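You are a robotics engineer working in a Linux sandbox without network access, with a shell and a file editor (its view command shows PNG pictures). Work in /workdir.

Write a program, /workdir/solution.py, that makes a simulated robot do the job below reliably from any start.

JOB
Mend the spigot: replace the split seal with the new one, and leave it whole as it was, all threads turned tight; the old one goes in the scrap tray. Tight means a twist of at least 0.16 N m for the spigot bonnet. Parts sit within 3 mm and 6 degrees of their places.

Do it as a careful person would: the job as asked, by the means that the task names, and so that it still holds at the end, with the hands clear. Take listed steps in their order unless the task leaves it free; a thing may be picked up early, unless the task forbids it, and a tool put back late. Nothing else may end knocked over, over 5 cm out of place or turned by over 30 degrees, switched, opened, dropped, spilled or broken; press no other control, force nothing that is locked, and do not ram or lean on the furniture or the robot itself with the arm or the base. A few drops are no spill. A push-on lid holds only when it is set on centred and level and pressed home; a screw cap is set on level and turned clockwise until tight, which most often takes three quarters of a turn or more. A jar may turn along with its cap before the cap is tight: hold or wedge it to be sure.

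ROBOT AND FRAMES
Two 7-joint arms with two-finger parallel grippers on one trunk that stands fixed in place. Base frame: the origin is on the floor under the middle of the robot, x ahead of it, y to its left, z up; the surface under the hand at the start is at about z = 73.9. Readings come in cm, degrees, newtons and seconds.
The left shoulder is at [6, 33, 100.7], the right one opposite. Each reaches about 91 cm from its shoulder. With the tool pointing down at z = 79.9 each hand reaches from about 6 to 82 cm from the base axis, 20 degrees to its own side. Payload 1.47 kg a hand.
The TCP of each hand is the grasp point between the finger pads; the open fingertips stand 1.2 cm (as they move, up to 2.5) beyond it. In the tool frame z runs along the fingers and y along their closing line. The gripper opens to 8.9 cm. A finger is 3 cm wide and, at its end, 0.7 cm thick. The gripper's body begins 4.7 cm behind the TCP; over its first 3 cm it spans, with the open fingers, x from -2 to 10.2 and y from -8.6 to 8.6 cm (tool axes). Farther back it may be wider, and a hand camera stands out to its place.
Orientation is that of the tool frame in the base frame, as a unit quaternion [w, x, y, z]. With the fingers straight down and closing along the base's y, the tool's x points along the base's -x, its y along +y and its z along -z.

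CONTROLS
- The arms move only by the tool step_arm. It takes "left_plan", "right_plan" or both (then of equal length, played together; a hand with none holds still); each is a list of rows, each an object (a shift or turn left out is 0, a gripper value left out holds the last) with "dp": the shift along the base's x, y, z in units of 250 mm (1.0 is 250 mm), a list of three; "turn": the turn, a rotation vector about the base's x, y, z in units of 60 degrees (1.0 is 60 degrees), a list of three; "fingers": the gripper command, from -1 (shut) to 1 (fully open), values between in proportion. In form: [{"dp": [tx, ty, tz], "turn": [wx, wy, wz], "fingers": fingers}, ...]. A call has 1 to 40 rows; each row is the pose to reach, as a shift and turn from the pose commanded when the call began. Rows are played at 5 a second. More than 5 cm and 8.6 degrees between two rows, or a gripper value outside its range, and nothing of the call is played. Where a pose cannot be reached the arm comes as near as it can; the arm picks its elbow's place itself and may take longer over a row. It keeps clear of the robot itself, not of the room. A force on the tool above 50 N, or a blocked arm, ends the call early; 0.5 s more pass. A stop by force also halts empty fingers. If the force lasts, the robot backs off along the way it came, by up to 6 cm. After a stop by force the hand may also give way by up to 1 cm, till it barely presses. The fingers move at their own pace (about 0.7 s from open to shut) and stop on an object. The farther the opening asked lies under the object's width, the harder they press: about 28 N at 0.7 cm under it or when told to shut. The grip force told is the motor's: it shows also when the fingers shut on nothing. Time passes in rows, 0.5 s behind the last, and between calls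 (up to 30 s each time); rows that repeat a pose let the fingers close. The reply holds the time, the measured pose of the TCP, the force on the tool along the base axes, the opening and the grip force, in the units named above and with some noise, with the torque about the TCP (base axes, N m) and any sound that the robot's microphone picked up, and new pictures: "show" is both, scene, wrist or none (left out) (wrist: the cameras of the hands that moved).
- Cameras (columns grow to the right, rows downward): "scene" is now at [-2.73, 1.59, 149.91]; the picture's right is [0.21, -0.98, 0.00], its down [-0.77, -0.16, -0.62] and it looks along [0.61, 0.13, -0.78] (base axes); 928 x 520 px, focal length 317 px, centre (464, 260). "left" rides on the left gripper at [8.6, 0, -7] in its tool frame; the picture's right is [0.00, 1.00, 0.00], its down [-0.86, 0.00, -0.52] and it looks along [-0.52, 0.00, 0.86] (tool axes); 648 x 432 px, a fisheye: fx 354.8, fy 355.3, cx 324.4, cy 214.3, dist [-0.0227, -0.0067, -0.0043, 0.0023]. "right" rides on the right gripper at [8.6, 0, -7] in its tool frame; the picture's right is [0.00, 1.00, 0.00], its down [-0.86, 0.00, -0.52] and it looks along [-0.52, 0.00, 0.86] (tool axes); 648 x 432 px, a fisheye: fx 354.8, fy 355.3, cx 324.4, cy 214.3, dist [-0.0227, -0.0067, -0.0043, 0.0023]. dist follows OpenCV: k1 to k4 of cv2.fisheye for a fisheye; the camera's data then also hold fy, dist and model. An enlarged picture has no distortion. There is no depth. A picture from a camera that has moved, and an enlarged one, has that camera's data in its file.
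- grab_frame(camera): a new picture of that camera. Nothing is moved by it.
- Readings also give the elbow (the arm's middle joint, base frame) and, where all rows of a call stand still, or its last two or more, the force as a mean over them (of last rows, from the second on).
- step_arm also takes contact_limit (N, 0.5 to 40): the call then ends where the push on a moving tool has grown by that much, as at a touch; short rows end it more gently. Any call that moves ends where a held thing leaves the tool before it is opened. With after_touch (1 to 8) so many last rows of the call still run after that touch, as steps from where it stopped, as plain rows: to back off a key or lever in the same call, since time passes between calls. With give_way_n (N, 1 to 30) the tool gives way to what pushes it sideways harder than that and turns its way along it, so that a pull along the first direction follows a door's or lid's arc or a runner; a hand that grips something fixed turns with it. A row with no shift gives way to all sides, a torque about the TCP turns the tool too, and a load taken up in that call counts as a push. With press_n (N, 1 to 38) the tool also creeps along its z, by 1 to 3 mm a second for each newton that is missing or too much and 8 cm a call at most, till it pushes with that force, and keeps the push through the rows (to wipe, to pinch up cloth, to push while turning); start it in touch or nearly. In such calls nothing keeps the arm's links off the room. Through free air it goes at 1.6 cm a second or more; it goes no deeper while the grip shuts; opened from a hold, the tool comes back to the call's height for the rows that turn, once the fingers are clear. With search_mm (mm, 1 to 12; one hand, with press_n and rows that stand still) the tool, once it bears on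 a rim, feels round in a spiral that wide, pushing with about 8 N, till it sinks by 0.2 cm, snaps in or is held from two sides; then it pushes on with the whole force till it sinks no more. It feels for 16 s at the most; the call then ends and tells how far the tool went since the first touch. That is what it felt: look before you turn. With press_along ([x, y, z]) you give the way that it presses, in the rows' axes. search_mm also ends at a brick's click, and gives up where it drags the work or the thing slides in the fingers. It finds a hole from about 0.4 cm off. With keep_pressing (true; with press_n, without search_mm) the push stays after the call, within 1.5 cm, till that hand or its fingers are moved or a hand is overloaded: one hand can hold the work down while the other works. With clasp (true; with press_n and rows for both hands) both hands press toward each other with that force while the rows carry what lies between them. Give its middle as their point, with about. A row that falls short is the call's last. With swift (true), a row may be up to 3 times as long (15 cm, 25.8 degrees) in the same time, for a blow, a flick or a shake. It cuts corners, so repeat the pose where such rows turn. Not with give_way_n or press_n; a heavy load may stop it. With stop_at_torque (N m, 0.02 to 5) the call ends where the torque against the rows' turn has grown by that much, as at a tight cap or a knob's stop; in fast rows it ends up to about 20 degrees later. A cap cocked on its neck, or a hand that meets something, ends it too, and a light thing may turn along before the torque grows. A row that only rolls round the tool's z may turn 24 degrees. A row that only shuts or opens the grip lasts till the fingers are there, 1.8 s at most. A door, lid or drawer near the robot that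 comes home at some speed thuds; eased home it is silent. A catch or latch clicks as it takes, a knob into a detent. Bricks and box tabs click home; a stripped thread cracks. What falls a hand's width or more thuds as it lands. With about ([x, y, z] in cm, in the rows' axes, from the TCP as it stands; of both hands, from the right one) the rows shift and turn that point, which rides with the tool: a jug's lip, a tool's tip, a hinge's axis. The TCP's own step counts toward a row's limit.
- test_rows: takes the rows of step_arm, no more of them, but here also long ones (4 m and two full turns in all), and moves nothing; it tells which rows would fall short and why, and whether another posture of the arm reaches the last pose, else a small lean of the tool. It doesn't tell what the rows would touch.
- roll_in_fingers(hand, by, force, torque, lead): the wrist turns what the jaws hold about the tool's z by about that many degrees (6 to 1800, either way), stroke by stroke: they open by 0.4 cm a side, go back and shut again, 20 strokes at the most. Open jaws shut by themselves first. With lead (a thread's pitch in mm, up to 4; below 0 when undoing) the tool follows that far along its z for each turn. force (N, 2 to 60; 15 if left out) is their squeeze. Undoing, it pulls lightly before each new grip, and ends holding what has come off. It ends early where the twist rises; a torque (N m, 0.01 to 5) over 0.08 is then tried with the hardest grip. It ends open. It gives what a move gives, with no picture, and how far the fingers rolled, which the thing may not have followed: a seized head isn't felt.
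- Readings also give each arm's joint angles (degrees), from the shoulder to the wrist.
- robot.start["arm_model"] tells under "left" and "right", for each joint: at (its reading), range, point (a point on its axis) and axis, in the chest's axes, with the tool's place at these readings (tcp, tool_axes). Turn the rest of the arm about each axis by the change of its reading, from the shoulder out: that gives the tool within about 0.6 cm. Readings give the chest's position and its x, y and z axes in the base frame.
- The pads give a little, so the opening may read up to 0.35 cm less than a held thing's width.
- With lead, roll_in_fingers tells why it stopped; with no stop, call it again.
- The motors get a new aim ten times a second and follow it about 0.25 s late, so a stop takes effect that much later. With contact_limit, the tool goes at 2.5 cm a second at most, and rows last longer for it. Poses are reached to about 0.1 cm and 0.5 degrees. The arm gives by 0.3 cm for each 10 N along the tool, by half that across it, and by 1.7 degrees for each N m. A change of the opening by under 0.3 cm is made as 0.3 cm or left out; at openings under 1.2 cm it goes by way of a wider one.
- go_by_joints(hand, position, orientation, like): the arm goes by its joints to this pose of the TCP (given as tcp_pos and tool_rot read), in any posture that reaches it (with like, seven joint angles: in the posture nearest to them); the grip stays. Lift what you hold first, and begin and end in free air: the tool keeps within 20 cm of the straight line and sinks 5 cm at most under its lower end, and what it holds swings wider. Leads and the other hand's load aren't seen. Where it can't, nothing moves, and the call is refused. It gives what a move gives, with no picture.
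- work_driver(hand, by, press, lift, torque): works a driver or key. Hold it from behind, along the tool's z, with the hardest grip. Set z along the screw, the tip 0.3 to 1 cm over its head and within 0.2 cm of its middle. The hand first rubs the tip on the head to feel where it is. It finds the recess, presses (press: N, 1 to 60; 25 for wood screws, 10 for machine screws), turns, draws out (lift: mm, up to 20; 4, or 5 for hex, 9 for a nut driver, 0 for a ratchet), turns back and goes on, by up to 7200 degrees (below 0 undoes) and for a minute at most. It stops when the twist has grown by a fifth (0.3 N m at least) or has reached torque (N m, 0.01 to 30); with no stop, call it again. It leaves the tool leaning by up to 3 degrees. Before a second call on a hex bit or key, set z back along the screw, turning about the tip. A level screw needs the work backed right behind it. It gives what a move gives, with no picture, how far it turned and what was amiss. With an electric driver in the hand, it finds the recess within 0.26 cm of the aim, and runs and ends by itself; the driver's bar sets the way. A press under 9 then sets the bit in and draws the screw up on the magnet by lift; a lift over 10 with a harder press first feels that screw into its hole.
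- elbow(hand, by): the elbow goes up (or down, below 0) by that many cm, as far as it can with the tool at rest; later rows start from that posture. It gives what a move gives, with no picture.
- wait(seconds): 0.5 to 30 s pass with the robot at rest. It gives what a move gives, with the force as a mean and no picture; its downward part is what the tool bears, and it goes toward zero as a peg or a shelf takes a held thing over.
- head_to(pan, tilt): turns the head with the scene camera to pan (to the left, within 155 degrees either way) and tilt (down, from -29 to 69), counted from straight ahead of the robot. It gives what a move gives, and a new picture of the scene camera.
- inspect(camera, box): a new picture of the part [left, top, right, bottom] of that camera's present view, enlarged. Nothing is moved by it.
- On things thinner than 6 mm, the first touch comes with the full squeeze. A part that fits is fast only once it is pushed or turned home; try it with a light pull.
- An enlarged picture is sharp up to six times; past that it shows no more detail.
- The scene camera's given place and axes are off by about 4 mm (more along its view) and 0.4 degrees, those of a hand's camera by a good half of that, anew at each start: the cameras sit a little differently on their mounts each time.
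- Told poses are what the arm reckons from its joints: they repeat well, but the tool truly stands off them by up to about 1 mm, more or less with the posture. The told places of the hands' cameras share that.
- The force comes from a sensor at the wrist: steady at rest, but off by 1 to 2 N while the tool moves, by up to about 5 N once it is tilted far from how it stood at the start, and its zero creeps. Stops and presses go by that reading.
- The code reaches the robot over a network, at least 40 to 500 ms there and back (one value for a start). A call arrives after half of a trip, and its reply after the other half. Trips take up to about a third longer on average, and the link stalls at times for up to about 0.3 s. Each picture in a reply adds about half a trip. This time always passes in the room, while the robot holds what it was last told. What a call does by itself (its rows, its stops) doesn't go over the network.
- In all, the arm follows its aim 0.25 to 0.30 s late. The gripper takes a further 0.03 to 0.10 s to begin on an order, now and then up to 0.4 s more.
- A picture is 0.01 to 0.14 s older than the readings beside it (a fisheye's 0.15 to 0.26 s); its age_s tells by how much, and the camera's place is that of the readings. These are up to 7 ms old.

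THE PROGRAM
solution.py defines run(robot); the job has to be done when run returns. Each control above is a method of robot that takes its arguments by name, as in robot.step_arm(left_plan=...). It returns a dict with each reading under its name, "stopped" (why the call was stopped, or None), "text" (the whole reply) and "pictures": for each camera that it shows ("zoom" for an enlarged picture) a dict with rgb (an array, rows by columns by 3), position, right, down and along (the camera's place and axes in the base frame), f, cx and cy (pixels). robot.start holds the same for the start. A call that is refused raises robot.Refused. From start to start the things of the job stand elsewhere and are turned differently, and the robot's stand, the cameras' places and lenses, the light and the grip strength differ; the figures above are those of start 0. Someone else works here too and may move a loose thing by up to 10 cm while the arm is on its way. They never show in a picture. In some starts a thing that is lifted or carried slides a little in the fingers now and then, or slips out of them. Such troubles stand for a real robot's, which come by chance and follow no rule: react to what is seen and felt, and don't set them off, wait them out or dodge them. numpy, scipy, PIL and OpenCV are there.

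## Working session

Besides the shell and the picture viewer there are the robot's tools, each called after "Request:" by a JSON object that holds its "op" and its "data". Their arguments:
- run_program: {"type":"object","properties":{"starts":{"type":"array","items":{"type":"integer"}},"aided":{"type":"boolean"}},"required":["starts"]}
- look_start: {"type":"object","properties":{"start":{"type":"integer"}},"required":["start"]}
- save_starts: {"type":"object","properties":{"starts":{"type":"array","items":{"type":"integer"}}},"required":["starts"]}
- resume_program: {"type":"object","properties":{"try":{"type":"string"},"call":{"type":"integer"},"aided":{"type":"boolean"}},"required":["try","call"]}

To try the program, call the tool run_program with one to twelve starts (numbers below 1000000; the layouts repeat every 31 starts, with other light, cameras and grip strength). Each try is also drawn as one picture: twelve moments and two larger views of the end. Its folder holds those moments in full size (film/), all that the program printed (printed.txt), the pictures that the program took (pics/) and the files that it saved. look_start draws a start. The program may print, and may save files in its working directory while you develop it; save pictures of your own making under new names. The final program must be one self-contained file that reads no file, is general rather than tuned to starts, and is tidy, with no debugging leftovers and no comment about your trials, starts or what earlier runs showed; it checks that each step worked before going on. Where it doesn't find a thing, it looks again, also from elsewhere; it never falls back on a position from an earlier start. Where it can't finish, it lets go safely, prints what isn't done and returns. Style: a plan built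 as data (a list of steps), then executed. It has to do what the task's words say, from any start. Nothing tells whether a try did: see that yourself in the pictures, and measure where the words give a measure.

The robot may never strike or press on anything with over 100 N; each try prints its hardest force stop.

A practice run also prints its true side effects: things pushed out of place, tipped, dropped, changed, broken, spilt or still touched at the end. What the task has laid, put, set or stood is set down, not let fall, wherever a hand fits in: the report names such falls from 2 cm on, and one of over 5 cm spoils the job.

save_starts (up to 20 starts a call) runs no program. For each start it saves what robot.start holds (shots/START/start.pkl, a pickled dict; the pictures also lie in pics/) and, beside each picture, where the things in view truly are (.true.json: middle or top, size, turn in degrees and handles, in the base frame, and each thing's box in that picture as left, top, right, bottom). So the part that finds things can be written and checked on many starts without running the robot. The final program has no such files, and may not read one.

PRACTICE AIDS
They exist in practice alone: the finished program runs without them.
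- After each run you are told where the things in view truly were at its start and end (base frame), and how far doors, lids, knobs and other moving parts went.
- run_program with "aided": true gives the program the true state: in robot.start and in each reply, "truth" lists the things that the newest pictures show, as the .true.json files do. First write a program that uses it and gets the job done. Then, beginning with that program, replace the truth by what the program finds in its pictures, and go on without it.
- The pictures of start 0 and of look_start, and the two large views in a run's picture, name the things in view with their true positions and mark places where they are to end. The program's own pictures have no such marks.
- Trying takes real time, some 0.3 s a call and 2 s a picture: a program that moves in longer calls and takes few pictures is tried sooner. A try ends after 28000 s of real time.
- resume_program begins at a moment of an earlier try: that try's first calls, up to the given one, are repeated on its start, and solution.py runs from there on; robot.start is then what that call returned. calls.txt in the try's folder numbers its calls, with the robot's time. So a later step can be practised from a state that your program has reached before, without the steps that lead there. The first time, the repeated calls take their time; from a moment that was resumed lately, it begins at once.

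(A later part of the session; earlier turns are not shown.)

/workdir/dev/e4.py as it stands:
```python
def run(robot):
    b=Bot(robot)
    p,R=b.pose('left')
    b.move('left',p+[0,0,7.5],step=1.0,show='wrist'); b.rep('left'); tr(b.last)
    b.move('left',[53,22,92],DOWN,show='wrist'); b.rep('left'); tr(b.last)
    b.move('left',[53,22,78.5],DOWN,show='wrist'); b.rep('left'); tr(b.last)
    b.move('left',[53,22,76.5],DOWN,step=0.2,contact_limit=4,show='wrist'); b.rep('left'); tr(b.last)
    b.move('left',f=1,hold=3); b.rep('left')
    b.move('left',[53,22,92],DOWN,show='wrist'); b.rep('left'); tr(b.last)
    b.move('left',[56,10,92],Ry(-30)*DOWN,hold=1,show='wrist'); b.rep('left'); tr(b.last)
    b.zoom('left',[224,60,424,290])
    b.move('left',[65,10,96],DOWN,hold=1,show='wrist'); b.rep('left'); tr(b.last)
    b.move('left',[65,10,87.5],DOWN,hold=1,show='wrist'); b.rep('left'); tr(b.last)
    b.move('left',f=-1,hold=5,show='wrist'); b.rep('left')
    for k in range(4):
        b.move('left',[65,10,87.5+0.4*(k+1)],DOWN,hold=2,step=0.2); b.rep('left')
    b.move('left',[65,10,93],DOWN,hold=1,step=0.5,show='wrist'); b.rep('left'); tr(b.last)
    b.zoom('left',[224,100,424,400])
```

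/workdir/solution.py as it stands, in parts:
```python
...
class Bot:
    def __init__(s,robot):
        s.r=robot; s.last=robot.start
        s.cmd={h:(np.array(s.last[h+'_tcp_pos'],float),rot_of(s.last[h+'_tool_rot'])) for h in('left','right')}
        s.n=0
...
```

View /tmp/a.png

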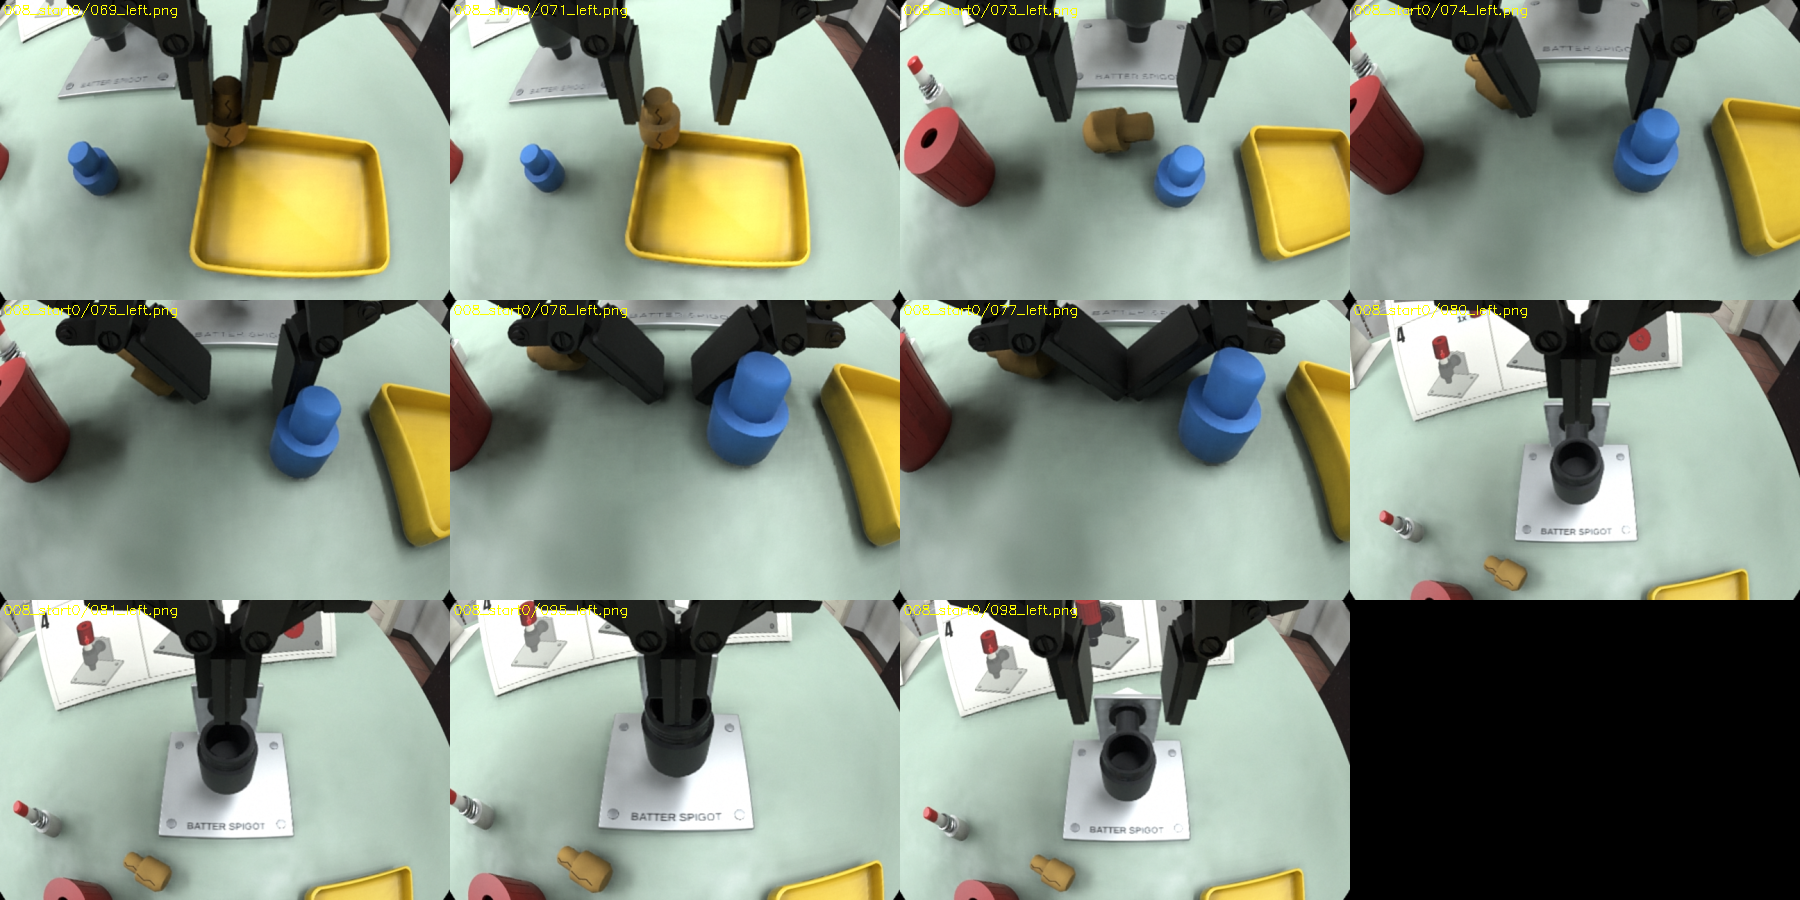

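```bash
cd /workdir; cat > dev/cam.py <<'E'
import numpy as np, cv2, json
def load(path):
    d=json.load(open(path+'.json')); d['rgb']=cv2.imread(path+'.png')[:,:,::-1].copy(); return d
def proj(d,P):
    P=np.atleast_2d(P)-np.array(d['position']); A=np.array([d['right'],d['down'],d['along']]); q=P@A.T
    if d.get('model')=='fisheye':
        r=np.hypot(q[:,0],q[:,1]); t=np.arctan2(r,q[:,2]); k=d['dist']
        td=t*(1+k[0]*t**2+k[1]*t**4+k[2]*t**6+k[3]*t**8); s=td/np.maximum(r,1e-9)
        return np.c_[d['cx']+d['f']*q[:,0]*s,d['cy']+d['fy']*q[:,1]*s]
    return np.c_[d['cx']+d['f']*q[:,0]/q[:,2],d['cy']+d.get('fy',d['f'])*q[:,1]/q[:,2]]
def ortho(d,o,u,v,ur,vr,s=80):
    U,V=np.meshgrid(np.arange(ur[0],ur[1],1/s),np.arange(vr[1],vr[0],-1/s))
    P=np.array(o)+U[...,None]*np.array(u)+V[...,None]*np.array(v)
    px=proj(d,P.reshape(-1,3)).reshape(U.shape+(2,)).astype(np.float32)
    im=cv2.remap(d['rgb'][:,:,::-1].copy(),px[...,0],px[...,1],cv2.INTER_CUBIC)
    im=(255*(im/255.)**0.6).astype(np.uint8)
    for a in np.arange(np.ceil(ur[0]),ur[1],1):
        x=int((a-ur[0])*s); cv2.line(im,(x,0),(x,im.shape[0]),(0,255,255),1); cv2.putText(im,'%g'%a,(x+2,12),0,0.4,(0,0,0),1)
    for a in np.arange(np.ceil(vr[0]),vr[1],1):
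        y=int((vr[1]-a)*s); cv2.line(im,(0,y),(im.shape[1],y),(0,255,255),1); cv2.putText(im,'%g'%a,(2,y-2),0,0.4,(0,0,0),1)
    return im
E
cat > /tmp/m.py <<'E'
import sys; sys.path.insert(0,'dev')
from cam import *
a=ortho(load('runs/007_start0/pics/047_zoom'),[60.07,28.03,0],[0,-1,0],[0,0,1],(-2,2),(73,81))
b=ortho(load('runs/007_start0/pics/050_zoom'),[65,10,0],[0,-1,0],[0,0,1],(-3,3),(77.5,85.5))
c=ortho(load('runs/003_start0/pics/017_zoom'),[52.5,8.3,0],[0,-1,0],[0,0,1],(-2,2),(72,80))
d=ortho(load('runs/003_start0/pics/016_left'),[65,10,0],[0,-1,0],[0,0,1],(-3,3),(81,89))
e=ortho(load('runs/007_start0/pics/051_left'),[65,10,74.4],[0,-1,0],[1,0,0],(-8,8),(-7,9),40)
f=ortho(load('runs/007_start0/pics/052_zoom'),[65,10,83],[0,-1,0],[1,0,0],(-3,3),(-2,6),80)
cv2.imwrite('/tmp/a.png',np.vstack([np.hstack([a,b,c,d]),np.hstack([e,f,0*f])]))
print(json.load(open('runs/007_start0/pics/052_zoom.json')),json.load(open('runs/007_start0/pics/051_left.json')))
E
python3 /tmp/m.py
```

```text
{'position': [56.42, 9.93, 97.12], 'right': [-0.0015, 1.0, 0.0015], 'down': [0.8561, 0.0005, 0.5169], 'along': [0.5169, 0.002, -0.8561], 'f': 1365.7, 'cx': 325.4, 'cy': 134.1, 'age_s': 0.235} {'position': [56.42, 9.97, 97.12], 'right': [-0.0022, 1.0, 0.0012], 'down': [0.8561, 0.0013, 0.5168], 'along': [0.5168, 0.0022, -0.8561], 'f': 354.8, 'cx': 324.4, 'cy': 214.3, 'fy': 355.3, 'dist': [-0.0227, -0.0067, -0.0043, 0.0023], 'model': 'fisheye', 'age_s': 0.248}
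```

View /tmp/a.png

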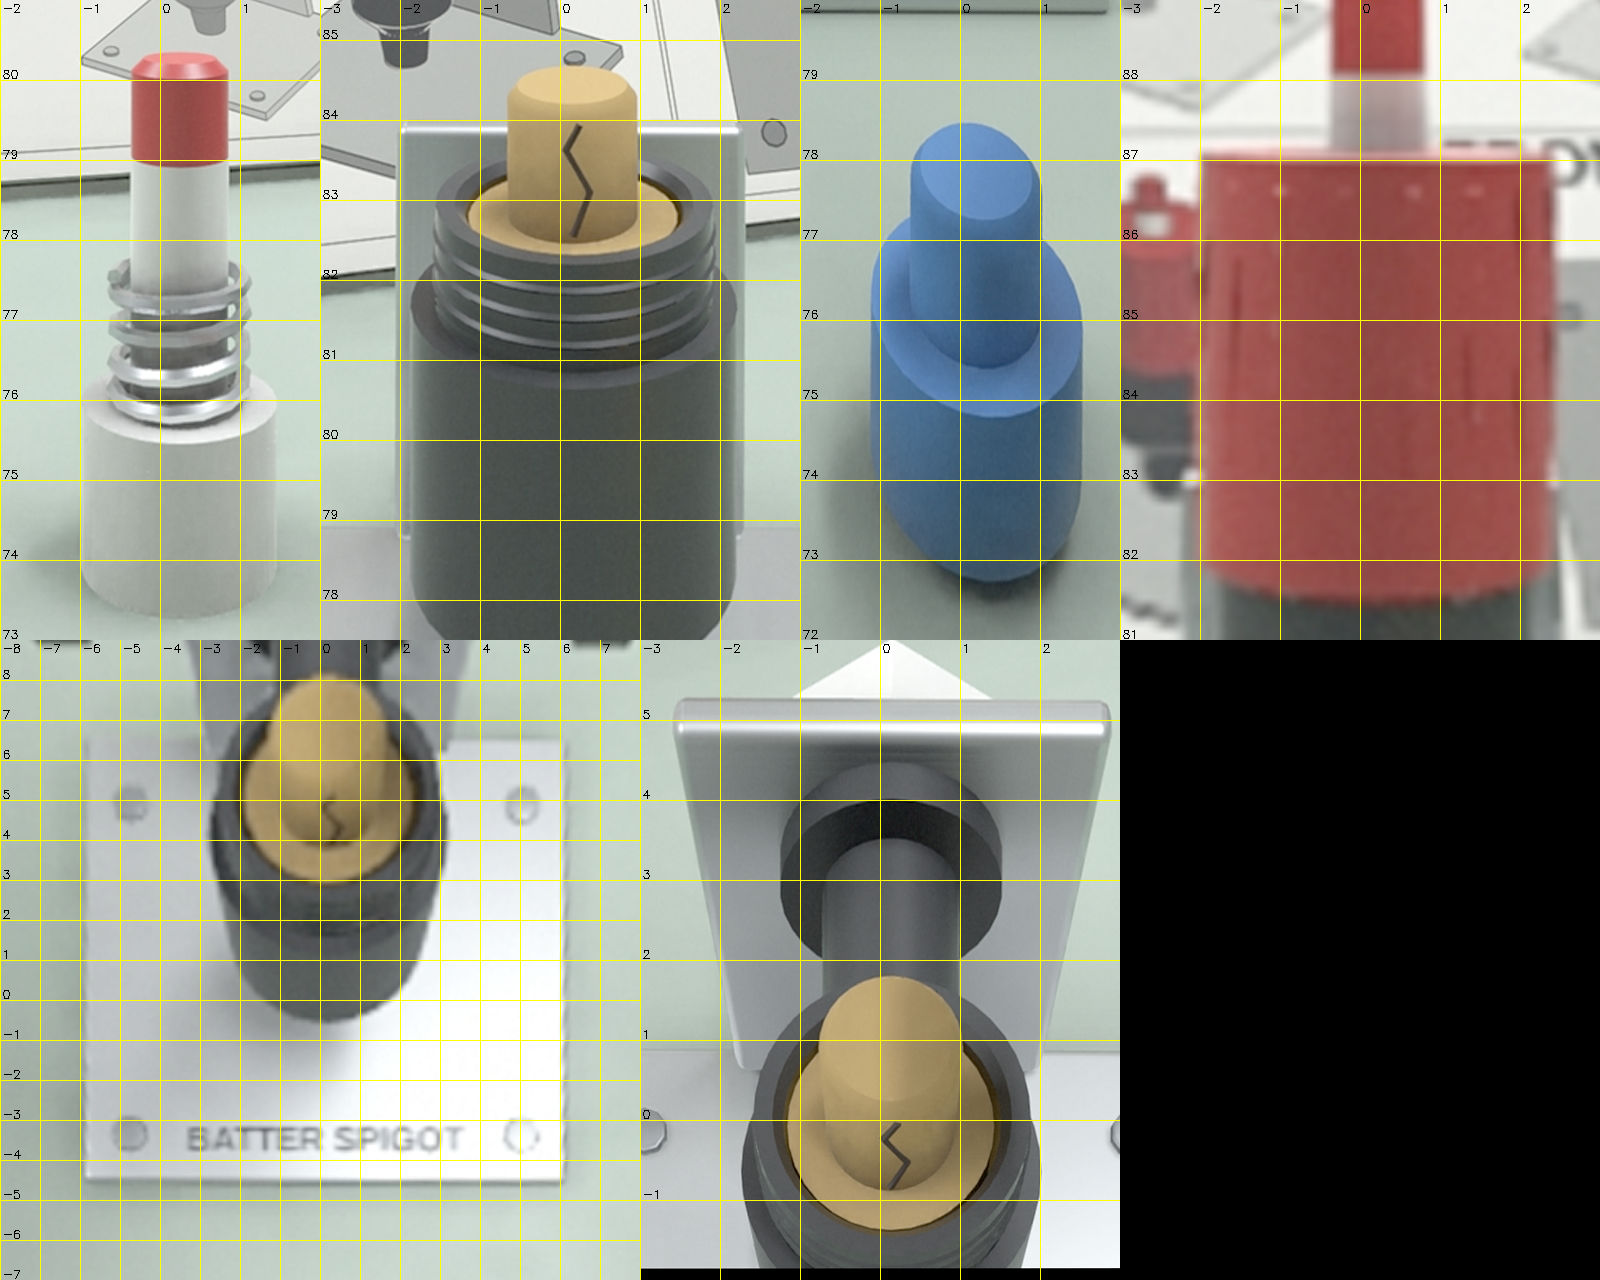

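```bash
cd /workdir; cat > dev/a1.py <<'E'
import numpy as np, cv2, pickle
from scipy.spatial.transform import Rotation
UP=np.array([0,0,1.0])
def turn_of(yaw,lean=0.0): return Rotation.from_euler('ZY',[yaw,180.0+lean],degrees=True)
LOG=open('log.txt','w')
def log(*a): print(*a,file=LOG,flush=True)
class Hand:
    def __init__(s,rig,side):
        s.rig=rig; s.side=side
        m=rig.robot.start['arm_model'][side]
        s.shoulder=np.array(m['point'][0])+rig.robot.start['chest position']
        s.sense=-np.sign(np.dot(m['axis'][6],np.array(m['tool_axes'])[2]))
    def read(s,k): return s.rig.reply[s.side+'_'+k]
    @property
    def pos(s): return np.array(s.read('tcp_pos'),float)
    @property
    def rot(s):
        w,x,y,z=s.read('tool_rot'); return Rotation.from_quat([x,y,z,w])
    def bearing(s,p): return np.degrees(np.arctan2(p[1]-s.shoulder[1],p[0]-s.shoulder[0]))
    @property
    def yaw(s):
        y=s.rot.apply([0,1,0]); a=np.degrees(np.arctan2(-y[0],y[1]))
        ref=s.bearing(s.pos)+180+s.sense*s.read('joint angles')[6]
        return ref+(a-ref+180)%360-180
    def go(s,p=None,yaw=None,lean=0,opening=None,pace=4.0,hold=1,**kw):
        p0,R0,y0=s.pos,s.rot,s.yaw
        p=p0 if p is None else np.array(p,float)
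        yaw=y0 if yaw is None else s.bearing(p)+(yaw-s.bearing(p))%360
        rest=(turn_of(yaw-y0,180)*R0).inv()*turn_of(yaw,lean)
        n=int(np.ceil(max(1,np.linalg.norm(p-p0)/pace,(abs(yaw-y0)+np.degrees(rest.magnitude()))/8)))
        done=0; pa,Ra=p0,R0
        while done<n:
            m=min(n-done,20); rows=[]
            for i in range(done+1,done+m+1):
                t=i/n; pt=p0+(p-p0)*t; Rt=turn_of((yaw-y0)*t,180)*R0*Rotation.from_rotvec(rest.as_rotvec()*t)
                row={'dp':((pt-pa)/25).tolist(),'turn':((Rt*Ra.inv()).as_rotvec(degrees=True)/60).tolist()}
                if opening is not None: row['fingers']=float(np.clip(opening/4.45-1,-1,1))
                rows.append(row)
            done+=m; pa,Ra=pt,Rt
            if done==n: rows+=[rows[-1]]*hold
            r=s.rig.call('step_arm',**{s.side+'_plan':rows},**(kw if done==n else {k:v for k,v in kw.items() if k!='show'}))
            if r['stopped']: return r
        if np.linalg.norm(s.pos-p)>0.5 and 'press_n' not in kw: log('SHORT',p,s.pos)
        return r
    def fingers(s,opening,**kw):
        return s.rig.call('step_arm',**{s.side+'_plan':[{'fingers':float(np.clip(opening/4.45-1,-1,1))}]*3},**kw)
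class Rig:
    def __init__(s,robot):
        s.robot=robot; s.reply=robot.start; s.T={}; s.n=0; s.held=None; s.pics=[]
        s.note(robot.start)
        s.left=Hand(s,'left'); s.right=Hand(s,'right')
    def note(s,r):
        for t in r.get('truth') or []: s.T[t['name']]=t
    def call(s,name,**kw):
        r=getattr(s.robot,name)(**kw); s.n+=1
        if 'left_tcp_pos' in r: s.reply=r
        s.note(r); h=s.left
        txt='%d %s t=%.1f p=%s yaw=%.1f F=%s T=%s o=%.2f g=%.0f j=%s'%(s.n,name,s.reply['clock'],h.pos.tolist(),h.yaw,h.read('force'),h.read('ft_torque')[2],h.read('opening'),h.read('grasp_force'),[round(a) for a in h.read('joint angles')])
        if s.held:
            t=[t for t in r.get('truth') or [] if t['name']==s.held]
            if t: txt+=' HELD %s tilt %s'%(np.round(h.rot.inv().apply(t[0]['centre']-h.pos),2),t[0]['tilt'])
        extra={k:v for k,v in r.items() if not k.startswith(('left_','right_','chest','head','clock','text','pictures','truth')) and v}
        log(txt,extra or '')
        for c,p in (r.get('pictures') or {}).items():
            q=dict(p); q['rgb']=cv2.imencode('.png',p['rgb'])[1]
            s.pics.append(dict(n=s.n,cam=c,pic=q,pos=h.pos,quat=h.read('tool_rot'),opening=h.read('opening'),truth=r.get('truth'),held=s.held,tag=s.tag))
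        return r
    tag=''
    def at(s,name): return np.array(s.T[name]['centre'],float)
def run(robot):
    g=Rig(robot)
    try: job(g)
    except AssertionError as e: print('FAIL',e)
    finally: pickle.dump(g.pics,open('pics.pkl','wb'))
def job(g):
    h=g.left; W=90
    g.right.go([30,-35,112]); h.go([30,38,112],yaw=30)
    g.tag='survey'; g.call('head_to',pan=5,tilt=48)
    S=g.at('spigot bonnet')*[1,1,0]
    h.go(S+[-14,8,104],yaw=10,show='wrist')
    g.tag='calib'
    for yaw in (20,110,200,290):
        h.go(S+[0,0,93],yaw=yaw,opening=8.9,hold=2,show='wrist')
    h.go(S+[0,0,93],yaw=W)
    h.go(S+[0,0,85.3],opening=7,pace=2); h.fingers(0); g.held='spigot bonnet'
    r=g.call('roll_in_fingers',hand='left',by=-1800,force=30,lead=-3)
    assert 'come off' in (r['stopped'] or ''), 'not off'
    def chk(r):
        assert 'left the tool' not in (r['stopped'] or '') and h.read('opening')>1.0, 'LOST %s at call %d'%(g.held,g.n)
    def carry(p,yaw=W,**k):
        g.tag='held'; r=h.go(p,yaw=yaw,show='wrist',**k)
        if 'left the tool' in (r['stopped'] or ''):
            g.tag='lost'; g.call('wait',seconds=2); g.call('grab_frame',camera='left'); log(g.T[g.held])
        chk(r)
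    def down(xy,z,yaw=W,lean=0):
        carry([*xy,z+1.5],yaw,lean=lean)
        r=h.go([*xy,z-0.7],yaw=yaw,lean=lean,pace=0.2,contact_limit=3); chk(r); assert r['stopped'],'no touch'
        h.fingers(h.read('opening')+2.5); g.held=None; g.tag='put'
        h.go(h.pos+[0,0,10],yaw=yaw,lean=lean,show='wrist')
    def pick(name,z,op):
        g.tag='pick'
        h.go([*h.pos[:2],93])
        for k in range(3):
            p=g.at(name); assert np.linalg.norm(p[:2]-h.shoulder[:2])<69.5,'far'
            assert g.T[name]['tilt']<10,'lying'
            yaw=W if abs(p[1]-S[1]-8)>9 or name!='new seal' else 20
            if k==0: h.go([p[0],p[1],93],yaw=yaw,opening=op)
            h.go([p[0],p[1],z+6],yaw=yaw,opening=op,show='wrist')
            if np.linalg.norm(g.at(name)-p)>0.3: log('MOVED early',name,p,g.at(name)); continue
            h.go([p[0],p[1],z],pace=2,show='wrist')
            if np.linalg.norm(g.at(name)-p)>0.3: log('MOVED late',name,p,g.at(name)); h.go(h.pos+[0,0,6]); continue
            break
        h.fingers(0); g.held=name
        carry([*h.pos[:2],93],yaw)
    carry([*S[:2],93.3],None,pace=1.5)
    A=S+[-12,19,0]; B=S+[-2,27,0]
    carry(A+[0,0,93]); down(A[:2],77.4)
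    h.go(S+[0,0,93],yaw=W,opening=5); g.tag='stem'; h.go(S+[0,0,87.5],pace=2,show='wrist'); h.fingers(0); g.held='spigot stem'
    carry(S+[0,0,91],pace=1); carry(B+[0,0,91]); down(B[:2],78.7)
    h.go(S+[0,0,91],yaw=W,opening=4.5); g.tag='old'; h.go(S+[0,0,85.7],pace=2,show='wrist'); h.fingers(0); g.held='split seal'
    chk(h.go(S+[0,0,86.5],pace=0.3,hold=2))
    carry(S+[0,0,91],pace=1)
    g.call('grab_frame',camera='scene')
    for k in range(2):
        p=g.at('scrap tray'); d=np.linalg.norm(p[:2]-h.shoulder[:2]); far=d>67
        yaw,lean=(h.bearing(p)+180,22) if far else (h.bearing(p)+180,0)
        carry([p[0],p[1],90],yaw,lean=lean)
    if far: p=p+1.9*np.array([np.cos(np.radians(yaw)),np.sin(np.radians(yaw)),0])
    down(p[:2],79.5,yaw,lean)
    h.go([*h.pos[:2],93],yaw=yaw,lean=lean); h.go(S+[-8,0,93],yaw=W); g.call('grab_frame',camera='scene')
    pick('new seal',79.1,4.5)
    carry(S+[0,0,93]); carry(S+[0,0,88.8],pace=2)
    for z in (87.8,87.2,86.6,86.0,85.7,85.5): chk(h.go(S+[0,0,z],yaw=W,pace=0.3,hold=2))
    h.fingers(4); g.held=None; g.tag='seated'; h.go(S+[0,0,89],show='wrist'); log(g.T['new seal'])
    h.fingers(0); h.go(S+[0,0,86],pace=0.3,contact_limit=15); h.go(S+[0,0,90],show='wrist'); log(g.T['new seal'])
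    pick('spigot stem',78.7,4.5)
    carry(S+[0,0,93]); carry(S+[0,0,89.8],pace=2)
    chk(h.go(S+[0,0,87],yaw=W,pace=0.2,contact_limit=4))
    h.fingers(4); g.held=None; g.tag='seated'; h.go(S+[0,0,93],show='wrist'); log(g.T['spigot stem'])
    pick('spigot bonnet',77.4,7)
    carry(S+[0,0,93.3])
    chk(h.go(S+[0,0,85],yaw=W,pace=0.3,contact_limit=4)); log(g.T['spigot bonnet'])
    r=g.call('roll_in_fingers',hand='left',by=1800,force=30,lead=3,torque=0.25); log(r['text'])
    g.held=None; g.tag='end'; h.go(S+[0,0,93],opening=8.9,show='wrist'); log(g.T['spigot bonnet'])
    print('done')
E
cp dev/a1.py solution.py
```

```text
(no output)
```

Request:
{"op": "run_program", "data": {"starts": [0], "aided": true}}

```text
start 0: the program ran to its end; ended at 98 s after 13 calls; force stops 0; side effects: none; picture: runs/009_start0/film.png
truly, at the start (base frame, cm): new seal middle [52.5, 8.3, 75.9], turned -60.0 degrees; spigot stem middle [65.0, 10.0, 85.9], turned -90.0 degrees; spigot bonnet middle [65.0, 10.0, 84.4], turned -90.0 degrees; scrap top [50.7, -4.1, 74.4], turned 83.0 degrees; scrap tray middle [50.7, -4.1, 75.1], turned 83.0 degrees
truly, at the end (base frame, cm): new seal middle [52.5, 8.3, 75.9], turned -60.0 degrees; spigot stem middle [65.0, 10.0, 85.9], turned -90.0 degrees; spigot bonnet middle [65.0, 10.0, 85.0], turned -18.0 degrees; scrap top [50.7, -4.1, 74.4], turned 83.0 degrees; scrap tray middle [50.7, -4.1, 75.1], turned 83.0 degrees; spigot leaflet middle [90.3, 15.7, 87.3], turned -75.0 degrees
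FAIL not off
```

```bash
cd /workdir; R=$(ls -d runs/* | tail -1); echo $R; grep -v "^right_\|^left_\|^chest" $R/log.txt | sed 's/step_arm //; s/, /,/g' | cut -c1-220
```

```text
runs/009_start0
1 t=2.5 p=[35.11,17.25,113.4] yaw=0.0 F=[0.2,0.2,0.0] T=0.0 o=8.87 g=0 j=[51,-28,-16,115,-8,93,-143] {"right joints allow a turn about the tool's z of": [360.0,-90.0]}
2 t=4.8 p=[30.02,38.07,112.01] yaw=30.0 F=[0.0,0.0,0.2] T=-0.01 o=8.87 g=0 j=[33,-51,-24,127,-18,101,-136] {"left joints allow a turn about the tool's z of": [120.0,-360.0]}
3 head_to t=6.1 p=[30.04,38.04,112.02] yaw=29.9 F=[0.1,-0.1,0.2] T=-0.01 o=8.87 g=0 j=[33,-51,-24,127,-18,101,-136] 
4 t=8.9 p=[50.99,18.03,103.96] yaw=10.1 F=[0.2,0.2,-0.2] T=0.0 o=8.87 g=0 j=[50,-1,-32,106,0,75,-151] {"left joints allow a turn about the tool's z of": [20.0,-320.0]}
5 t=11.3 p=[64.92,9.95,93.06] yaw=19.9 F=[0.2,0.3,0.3] T=-0.01 o=8.87 g=0 j=[42,37,-30,75,18,72,-148] {"left joints allow a turn about the tool's z of": [30.0,-340.0]}
6 t=15.1 p=[65.05,10.02,92.98] yaw=110.1 F=[-0.1,0.1,0.1] T=-0.01 o=8.87 g=0 j=[50,42,-45,74,29,75,-64] {"left joints allow a turn about the tool's z of": [120.0,-250.0]}
7 t=18.9 p=[64.98,10.01,93.02] yaw=199.9 F=[0.1,0.0,0.3] T=-0.01 o=8.87 g=0 j=[57,48,-59,74,40,79,20] {"left joints allow a turn about the tool's z of": [210.0,-160.0]}
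8 t=22.7 p=[65.02,9.98,93.04] yaw=290.2 F=[-0.1,0.1,0.2] T=0.0 o=8.87 g=0 j=[60,55,-70,72,50,85,107] {"left joints allow a turn about the tool's z of": [300.0,-70.0]}
9 t=27.6 p=[65.03,10.0,92.97] yaw=135.6 F=[-0.2,0.1,0.2] T=-0.01 o=8.87 g=0 j=[52,44,-49,74,32,76,-40] {"left joints allow a turn about the tool's z of": [150.0,-220.0]}
10 t=29.9 p=[65.0,10.07,92.96] yaw=89.7 F=[-0.1,0.3,0.3] T=-0.01 o=8.87 g=0 j=[48,41,-41,75,26,74,-83] {"left joints allow a turn about the tool's z of": [100.0,-270.0]}
11 t=31.7 p=[65.0,9.91,85.25] yaw=89.8 F=[-0.1,0.1,0.3] T=-0.01 o=6.99 g=0 j=[49,45,-39,80,30,65,-85] {"left joints allow a turn about the tool's z of": [100.0,-270.0]}
12 t=33.6 p=[64.99,9.92,85.26] yaw=89.8 F=[-0.3,0.2,0.3] T=-0.01 o=4.41 g=28 j=[49,45,-39,81,30,65,-85] {"left joints allow a turn about the tool's z of": [100.0,-270.0]}
13 roll_in_fingers t=97.4 p=[64.98,9.94,85.92] yaw=340.1 F=[0.3,0.8,0.3] T=0.0 o=6.48 g=0 j=[52,46,-44,81,33,66,164] HELD [0.01 0.06 0.92] tilt 0 {'fingers rolled': -791.0,'strokes': 6}
```

```bash
cd /workdir; python3 - <<'E'
s=open('dev/a1.py').read()
s=s.replace("""    r=g.call('roll_in_fingers',hand='left',by=-1800,force=30,lead=-3)
""","""    for k in range(4):
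        r=g.call('roll_in_fingers',hand='left',by=-1800,force=30,lead=-3)
        if r['stopped']: break
""")
s=s.replace("""    r=g.call('roll_in_fingers',hand='left',by=1800,force=30,lead=3,torque=0.25); log(r['text'])
""","""    for k in range(4):
        r=g.call('roll_in_fingers',hand='left',by=1800,force=30,lead=3,torque=0.25)
        if r['stopped']: break
""")
s=s.replace("'left_','right_'","'left','right'")
open('dev/a1.py','w').write(s)
E
cp dev/a1.py solution.py; cat > dev/lg.sh <<'E'
#!/bin/bash
# lg.sh run from to
R=$(ls -d runs/${1}_* | tail -1); sed 's/step_arm //; s/, /,/g; s/stopped in row [0-9]* (left hand): //; s/the force on the tool changed by as much.*/TOUCH/' $R/log.txt | sed -n "${2:-1},${3:-999}p" | cut -c1-${4:-230}
E
chmod +x dev/lg.sh
```

```text
(no output)
```

Request:
{"op": "run_program", "data": {"starts": [0], "aided": true}}

```text
start 0: the program ran to its end; ended at 267 s after 84 calls; force stops 0; side effects: none; picture: runs/010_start0/film.png
truly, at the start (base frame, cm): new seal middle [52.5, 8.3, 75.9], turned -60.0 degrees; spigot stem middle [65.0, 10.0, 85.9], turned -90.0 degrees; spigot bonnet middle [65.0, 10.0, 84.4], turned -90.0 degrees; scrap top [50.7, -4.1, 74.4], turned 83.0 degrees; scrap tray middle [50.7, -4.1, 75.1], turned 83.0 degrees
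truly, at the end (base frame, cm): new seal middle [65.1, 10.0, 82.5], turned -60.0 degrees; spigot stem middle [65.1, 10.0, 85.9], turned -75.0 degrees; spigot bonnet middle [65.4, 30.7, 76.2], turned 32.0 degrees; split seal middle [50.8, -4.1, 76.3], turned -40.0 degrees; scrap top [50.7, -4.1, 74.4], turned 83.0 degrees; scrap tray middle [50.7, -4.1, 75.1], turned 83.0 degrees; spigot leaflet middle [90.3, 15.7, 87.3], turned -75.0 degrees
FAIL LOST spigot bonnet at call 84
```

```bash
cd /workdir; dev/lg.sh 010 13
```

```text
13 roll_in_fingers t=97.3 p=[65.02,9.95,86.02] yaw=340.7 F=[0.2,0.6,0.3] T=0.0 o=6.48 g=0 j=[52,46,-44,81,33,66,164] HELD [0.04 0.04 1.02] tilt 0 {'fingers rolled': -791.0,'strokes': 6}
14 roll_in_fingers t=129.4 p=[64.95,9.99,86.81] yaw=340.8 F=[0.1,0.6,-0.2] T=0.0 o=4.41 g=28 j=[46,42,-36,81,26,65,168] HELD [-0.04  0.03  1.01] tilt 0 {'stopped': 'it has come off its thread and is still held','fingers rolled': -
15 t=131.4 p=[65.01,10.03,93.28] yaw=340.8 F=[0.2,0.7,0.0] T=0.0 o=4.41 g=28 j=[46,40,-37,74,24,74,170] HELD [-0.   -0.03  0.98] tilt 0 
16 t=136.4 p=[57.47,21.83,93.14] yaw=184.0 F=[0.1,0.6,-0.2] T=-0.01 o=4.41 g=28 j=[28,13,-17,107,4,61,13] HELD [0.03 0.03 1.04] tilt 0 
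17 t=139.8 p=[53.01,28.94,93.01] yaw=89.8 F=[0.1,0.7,0.0] T=0.0 o=4.41 g=28 j=[18,3,-13,120,0,57,-86] HELD [-0.06  0.01  1.01] tilt 0 
18 t=141.7 p=[52.96,29.03,78.91] yaw=89.8 F=[0.1,0.8,0.0] T=0.01 o=4.41 g=28 j=[20,18,-15,128,7,36,-90] HELD [-0.07 -0.04  1.01] tilt 0 
19 t=144.7 p=[53.01,29.06,77.46] yaw=89.9 F=[0.2,0.8,0.1] T=0.0 o=4.41 g=28 j=[19,19,-14,128,9,33,-92] HELD [-0.05  0.02  0.96] tilt 0 {'stopped': "TOUCH
20 t=146.8 p=[53.01,29.06,77.46] yaw=89.9 F=[0.1,0.7,0.3] T=0.01 o=6.88 g=0 j=[19,19,-14,128,9,33,-92] HELD [-0.04  0.02  0.96] tilt 0 
21 t=148.4 p=[52.97,29.01,87.51] yaw=90.4 F=[0.2,0.8,0.2] T=-0.01 o=6.88 g=0 j=[20,7,-15,124,2,49,-87] 
22 t=150.8 p=[65.01,9.95,92.93] yaw=90.2 F=[0.1,0.8,0.2] T=-0.01 o=5.00 g=0 j=[26,35,-8,75,4,71,-71] 
23 t=152.4 p=[65.06,10.06,87.5] yaw=89.8 F=[0.2,0.7,0.3] T=0.0 o=5.00 g=0 j=[28,37,-9,81,6,62,-72] 
24 t=154.4 p=[65.06,10.05,87.51] yaw=89.8 F=[0.2,0.7,0.3] T=0.0 o=1.81 g=28 j=[28,37,-9,81,6,62,-72] 
25 t=156.2 p=[64.95,9.96,91.02] yaw=89.8 F=[0.1,0.7,0.0] T=0.0 o=1.81 g=27 j=[28,35,-9,78,5,68,-72] HELD [ 0.07 -0.05  1.52] tilt 1 
26 t=158.8 p=[62.98,37.03,91.02] yaw=90.3 F=[0.3,0.8,0.1] T=0.01 o=1.81 g=28 j=[10,23,-16,97,7,61,-98] HELD [ 0.03 -0.03  1.52] tilt 1 
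27 t=160.6 p=[63.0,36.99,80.2] yaw=89.7 F=[0.0,0.7,0.2] T=0.01 o=1.81 g=28 j=[8,32,-13,103,10,46,-101] HELD [0.08 0.01 1.6 ] tilt 1 
28 t=163.8 p=[63.06,37.05,78.68] yaw=90.3 F=[0.3,1.1,0.7] T=0.0 o=1.81 g=28 j=[8,33,-13,104,10,44,-100] HELD [ 0.05 -0.03  1.58] tilt 1 {'stopped': "TOUCH
29 t=165.7 p=[63.08,37.03,78.68] yaw=90.3 F=[0.1,0.8,0.2] T=0.0 o=4.28 g=0 j=[7,34,-13,103,10,45,-100] HELD [ 0.03 -0.02  1.58] tilt 0 
30 t=167.3 p=[63.05,37.07,88.7] yaw=89.8 F=[0.1,0.9,0.5] T=-0.01 o=4.28 g=0 j=[8,24,-14,99,6,57,-99] 
31 t=170.0 p=[64.92,9.96,90.94] yaw=89.7 F=[0.0,1.1,0.2] T=0.0 o=4.56 g=0 j=[27,35,-8,78,4,67,-71] 
32 t=171.7 p=[65.02,9.99,85.68] yaw=89.8 F=[0.0,0.8,0.4] T=0.0 o=4.56 g=0 j=[26,38,-7,82,5,60,-72] 
33 t=173.7 p=[65.02,9.99,85.73] yaw=89.8 F=[0.1,0.6,0.2] T=0.01 o=1.52 g=28 j=[26,38,-7,82,5,60,-72] 
34 t=175.5 p=[65.04,10.04,86.36] yaw=89.8 F=[-1.1,0.7,-4.7] T=-0.01 o=1.52 g=28 j=[26,38,-7,81,5,61,-72] HELD [0.04 0.04 3.26] tilt 1 
35 t=177.6 p=[65.02,9.97,91.13] yaw=90.3 F=[0.2,0.7,0.0] T=0.0 o=1.52 g=28 j=[26,35,-6,78,4,67,-71] HELD [0.05 0.03 3.23] tilt 1 
36 grab_frame t=177.6 p=[65.02,9.97,91.13] yaw=90.3 F=[0.2,0.7,0.0] T=0.0 o=1.52 g=28 j=[26,35,-6,78,4,67,-71] HELD [0.05 0.03 3.23] tilt 1 
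37 t=180.6 p=[50.61,-4.11,89.99] yaw=140.0 F=[0.2,0.8,0.2] T=0.0 o=1.52 g=27 j=[50,25,-12,96,6,60,-4] HELD [-0.01 -0.01  3.19] tilt 1 
38 t=182.0 p=[50.75,-4.09,89.98] yaw=140.5 F=[0.2,0.7,0.2] T=0.0 o=1.52 g=28 j=[50,25,-12,95,6,60,-4] HELD [ 0.05 -0.03  3.18] tilt 1 
39 t=183.8 p=[50.68,-4.06,80.99] yaw=140.5 F=[0.1,0.6,0.1] T=0.0 o=1.52 g=28 j=[49,32,-11,100,7,48,-4] HELD [0.05 0.03 3.19] tilt 0 
40 t=186.8 p=[50.76,-4.13,79.51] yaw=140.0 F=[0.1,0.5,0.4] T=-0.01 o=1.52 g=28 j=[49,34,-10,100,8,47,-5] HELD [ 0.02 -0.03  3.21] tilt 0 {'stopped': "TOUCH
41 t=188.6 p=[50.76,-4.13,79.51] yaw=140.0 F=[0.0,0.6,0.2] T=0.0 o=4.01 g=0 j=[49,34,-10,100,8,47,-5] HELD [ 0.02 -0.03  3.21] tilt 0 
42 t=190.3 p=[50.69,-4.13,89.55] yaw=140.5 F=[0.1,0.6,0.1] T=0.01 o=4.01 g=0 j=[49,25,-11,96,5,59,-3] 
43 t=191.8 p=[50.75,-4.08,93.05] yaw=140.0 F=[0.1,0.8,0.1] T=0.0 o=4.01 g=0 j=[48,23,-10,93,5,64,-3] 
44 t=194.2 p=[57.0,9.96,92.87] yaw=90.1 F=[-0.1,0.5,-0.2] T=-0.01 o=4.01 g=0 j=[31,19,-7,99,3,62,-68] 
45 grab_frame t=194.2 p=[57.0,9.96,92.87] yaw=90.1 F=[-0.1,0.5,-0.2] T=-0.01 o=4.01 g=0 j=[31,19,-7,99,3,62,-68] 
46 t=195.9 p=[56.95,9.93,92.98] yaw=90.2 F=[0.0,0.4,0.0] T=-0.01 o=4.01 g=0 j=[31,19,-8,99,2,63,-67] 
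47 t=197.3 p=[52.53,8.31,93.08] yaw=90.0 F=[0.1,0.6,0.1] T=0.0 o=4.52 g=0 j=[34,12,-6,108,2,60,-63] 
48 t=198.8 p=[52.52,8.34,85.0] yaw=90.2 F=[0.0,0.7,-0.1] T=0.0 o=4.52 g=0 j=[35,19,-8,113,4,49,-64] 
49 t=200.6 p=[52.48,8.27,79.13] yaw=89.8 F=[0.1,0.7,0.1] T=0.0 o=4.52 g=0 j=[35,25,-7,115,4,40,-65] 
50 t=202.6 p=[52.48,8.28,79.16] yaw=90.0 F=[-0.1,0.6,0.1] T=-0.01 o=1.52 g=28 j=[35,25,-7,115,4,40,-65] 
51 t=204.4 p=[52.51,8.31,93.08] yaw=90.0 F=[0.1,0.6,-0.1] T=0.0 o=1.52 g=28 j=[34,13,-7,108,2,60,-63] HELD [ 0.1  -0.09  3.28] tilt 1 
52 t=206.5 p=[64.94,9.96,92.89] yaw=90.0 F=[0.0,0.8,-0.2] T=-0.01 o=1.52 g=28 j=[28,35,-10,75,6,70,-72] HELD [ 0.06 -0.06  3.29] tilt 0 
53 t=208.2 p=[65.07,10.03,88.85] yaw=89.8 F=[0.0,0.8,0.0] T=0.0 o=1.52 g=28 j=[28,36,-9,79,6,65,-72] HELD [ 0.02 -0.04  3.25] tilt 0 
54 t=210.4 p=[64.99,10.01,87.83] yaw=89.8 F=[-0.1,0.6,-0.1] T=-0.01 o=1.52 g=28 j=[28,37,-9,80,6,64,-72] HELD [ 0.02 -0.01  3.23] tilt 0 
55 t=212.3 p=[65.07,10.01,87.44] yaw=90.5 F=[0.3,1.3,3.6] T=0.0 o=1.52 g=28 j=[28,37,-9,81,6,62,-72] HELD [ 0.1  -0.02  3.24] tilt 1 
56 t=214.1 p=[65.05,9.96,87.12] yaw=90.0 F=[-1.5,2.2,10.2] T=-0.01 o=1.52 g=28 j=[28,37,-9,81,6,62,-72] HELD [ 0.07 -0.02  3.22] tilt 1 
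SHORT [65.  10.  86.6] [65.05  9.96 87.12]
57 t=216.1 p=[65.11,9.97,86.24] yaw=89.6 F=[-3.9,3.4,14.1] T=0.0 o=1.52 g=28 j=[28,38,-8,81,6,61,-72] HELD [-0.03  0.01  3.24] tilt 1 
58 t=217.8 p=[65.1,10.01,85.78] yaw=90.2 F=[-0.7,1.6,12.8] T=-0.03 o=1.52 g=28 j=[27,38,-8,82,6,60,-72] HELD [-0.    0.01  3.28] tilt 1 
59 t=219.2 p=[65.1,10.01,85.77] yaw=90.2 F=[-0.7,2.2,15.5] T=-0.03 o=1.52 g=28 j=[27,38,-8,82,6,60,-72] HELD [-0.01  0.01  3.27] tilt 0 
60 t=221.4 p=[65.1,10.01,85.78] yaw=90.2 F=[0.3,0.7,-0.1] T=0.0 o=4.01 g=0 j=[27,38,-8,82,6,60,-72] HELD [-0.01  0.01  3.28] tilt 0 
61 t=222.7 p=[64.54,9.98,87.6] yaw=90.1 F=[0.1,0.6,-0.1] T=-0.01 o=4.01 g=0 j=[28,37,-8,80,5,64,-71] 
SHORT [65. 10. 89.] [64.54  9.98 87.6 ]
{'name': 'new seal','centre': [65.1,10.0,82.5],'size': [2.6,2.6,3.8],'yaw': -60.0,'tilt': 0,'foot_top_z': [80.6,84.4]}
62 t=224.7 p=[64.54,9.99,87.6] yaw=90.1 F=[0.0,0.7,-0.1] T=-0.01 o=0.00 g=22 j=[28,37,-8,80,5,64,-71] 
63 t=226.8 p=[64.78,9.97,86.9] yaw=90.2 F=[0.0,1.1,0.6] T=0.01 o=0.00 g=22 j=[27,37,-8,81,5,62,-72] {'stopped': "TOUCH
64 t=228.2 p=[65.07,10.0,89.95] yaw=90.2 F=[0.1,0.7,-0.3] T=-0.01 o=0.00 g=21 j=[27,36,-8,78,5,66,-71] 
{'name': 'new seal','centre': [65.1,10.0,82.5],'size': [2.6,2.6,3.8],'yaw': -60.0,'tilt': 0,'foot_top_z': [80.6,84.4]}
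65 t=229.5 p=[65.0,10.03,93.12] yaw=90.2 F=[0.0,0.8,0.0] T=-0.01 o=0.00 g=22 j=[27,34,-8,76,5,70,-71] 
66 t=232.1 p=[63.14,37.01,92.92] yaw=90.0 F=[0.0,0.6,0.0] T=-0.01 o=4.52 g=0 j=[9,22,-16,95,6,64,-98] 
67 t=233.9 p=[63.05,36.98,84.65] yaw=90.0 F=[0.2,0.8,0.1] T=-0.01 o=4.52 g=0 j=[8,28,-14,101,8,52,-99] 
68 t=235.7 p=[63.12,36.95,78.69] yaw=90.0 F=[0.1,0.7,-0.2] T=-0.01 o=4.52 g=0 j=[7,33,-12,103,10,45,-100] 
69 t=237.6 p=[63.16,36.97,78.73] yaw=90.0 F=[0.2,0.7,0.0] T=-0.01 o=1.81 g=28 j=[7,33,-12,103,10,45,-100] 
70 t=239.5 p=[63.08,36.95,93.04] yaw=90.0 F=[0.2,0.7,-0.3] T=-0.01 o=1.81 g=28 j=[7,22,-13,95,5,64,-98] HELD [-0.05 -0.02  1.64] tilt 0 
71 t=242.2 p=[65.04,9.98,92.96] yaw=90.0 F=[0.0,0.9,-0.2] T=-0.01 o=1.73 g=28 j=[26,35,-7,75,4,70,-71] HELD [-0.02 -0.06  1.66] tilt 0 
72 t=243.8 p=[65.01,10.04,89.76] yaw=90.0 F=[0.0,0.7,-0.2] T=-0.01 o=1.73 g=28 j=[26,36,-6,78,4,66,-71] HELD [0.04 0.   1.66] tilt 0 
73 t=247.7 p=[65.09,9.97,87.52] yaw=90.0 F=[-0.1,0.8,0.4] T=-0.02 o=1.73 g=28 j=[26,37,-6,80,4,63,-71] HELD [-0.03 -0.02  1.62] tilt 0 {'stopped': "TOUCH
74 t=249.3 p=[65.09,9.97,87.52] yaw=90.0 F=[-0.1,0.8,-0.1] T=-0.01 o=4.05 g=0 j=[26,37,-6,80,4,63,-71] HELD [-0.03 -0.02  1.62] tilt 0 
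75 t=250.8 p=[65.01,10.03,93.04] yaw=90.0 F=[0.0,0.8,-0.2] T=-0.02 o=4.05 g=0 j=[26,34,-6,76,3,70,-71] 
{'name': 'spigot stem','centre': [65.1,10.0,85.9],'size': [2.4,2.4,6.2],'yaw': -75.0,'tilt': 0,'foot_top_z': [82.8,89.0]}
76 t=252.1 p=[65.02,10.03,93.02] yaw=90.0 F=[-0.1,0.6,0.0] T=-0.02 o=4.05 g=0 j=[25,35,-6,75,4,71,-71] 
77 t=254.4 p=[52.98,29.04,92.93] yaw=89.8 F=[0.0,0.8,0.0] T=-0.01 o=7.05 g=0 j=[16,3,-11,120,1,57,-86] 
78 t=256.0 p=[52.99,29.16,83.42] yaw=90.3 F=[0.1,0.8,-0.1] T=-0.02 o=7.05 g=0 j=[15,11,-10,127,3,42,-87] 
79 t=258.0 p=[53.01,29.05,77.39] yaw=90.3 F=[-0.1,0.9,0.1] T=-0.01 o=7.05 g=0 j=[16,19,-11,128,7,33,-90] 
80 t=259.9 p=[53.0,29.09,77.38] yaw=90.3 F=[-0.1,1.0,0.0] T=-0.01 o=4.41 g=28 j=[16,19,-11,128,7,33,-90] 
81 t=261.8 p=[53.01,29.13,93.06] yaw=89.8 F=[0.1,0.8,-0.5] T=-0.02 o=4.41 g=28 j=[17,3,-12,120,1,57,-86] HELD [0.03 0.01 0.96] tilt 0 
82 t=263.9 p=[64.64,10.67,93.22] yaw=89.8 F=[-0.1,1.3,0.1] T=-0.02 o=0.00 g=20 j=[24,33,-4,76,2,71,-71] HELD [-18.03   2.7   17.04] tilt 90 {'stopped': 'the held thing left the tool; the commanded pose is now the measured one','he
83 wait t=266.8 p=[64.62,10.64,93.21] yaw=89.8 F=[-0.1,0.8,-0.2] T=-0.02 o=0.00 g=21 j=[24,33,-4,77,2,70,-71] HELD [-20.01  -0.82  17.06] tilt 90 
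84 grab_frame t=266.8 p=[64.62,10.64,93.21] yaw=89.8 F=[-0.1,0.8,-0.2] T=-0.02 o=0.00 g=21 j=[24,33,-4,77,2,70,-71] HELD [-20.01  -0.82  17.06] tilt 90 
{'name': 'spigot bonnet','centre': [65.4,30.7,76.2],'size': [4.4,4.4,5.0],'yaw': 32.0,'tilt': 90,'foot_top_z': [73.2,79.2]}
```

```bash
cd /workdir; cat > dev/pk.py <<'E'
import sys,pickle,glob,cv2,numpy as np
def loadpics(run):
    f=sorted(glob.glob(f'/workdir/runs/{run}_*/pics.pkl'))[-1]
    L=pickle.load(open(f,'rb'))
    for e in L: e['pic']['rgb']=cv2.imdecode(e['pic']['rgb'],1)
    return L
def sheet(ims,cols,H,out='/tmp/a.png'):
    ims=[cv2.resize(i,(int(i.shape[1]*H/i.shape[0]),H),interpolation=cv2.INTER_AREA) for i in ims]
    W=max(i.shape[1] for i in ims); rows=(len(ims)+cols-1)//cols
    M=np.zeros((rows*H,cols*W,3),np.uint8)
    for k,i in enumerate(ims): M[k//cols*H:(k//cols+1)*H,k%cols*W:k%cols*W+i.shape[1]]=i
    cv2.imwrite(out,M)
def label(e):
    im=e['pic']['rgb'][:,:,::-1]
    if e['cam']!='scene': im=im[::-1,::-1]
    im=im.copy(); cv2.putText(im,'%d %s'%(e['n'],e['tag']),(5,im.shape[0]-10),0,0.9,(0,0,255),2); return im
if __name__=='__main__':
    L=loadpics(sys.argv[1]); ns=[int(a) for a in sys.argv[4:]]
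    print([(e['n'],e['tag']) for e in L] if not ns else '')
    sheet([label(e) for e in L if not ns or e['n'] in ns],int(sys.argv[2]),int(sys.argv[3]))
E
python3 dev/pk.py 010 4 300 3 4 5 6 7 8 17 25 35 42 48 52 53 64 67 71 72 75 81 84
```

```text
(no output)
```

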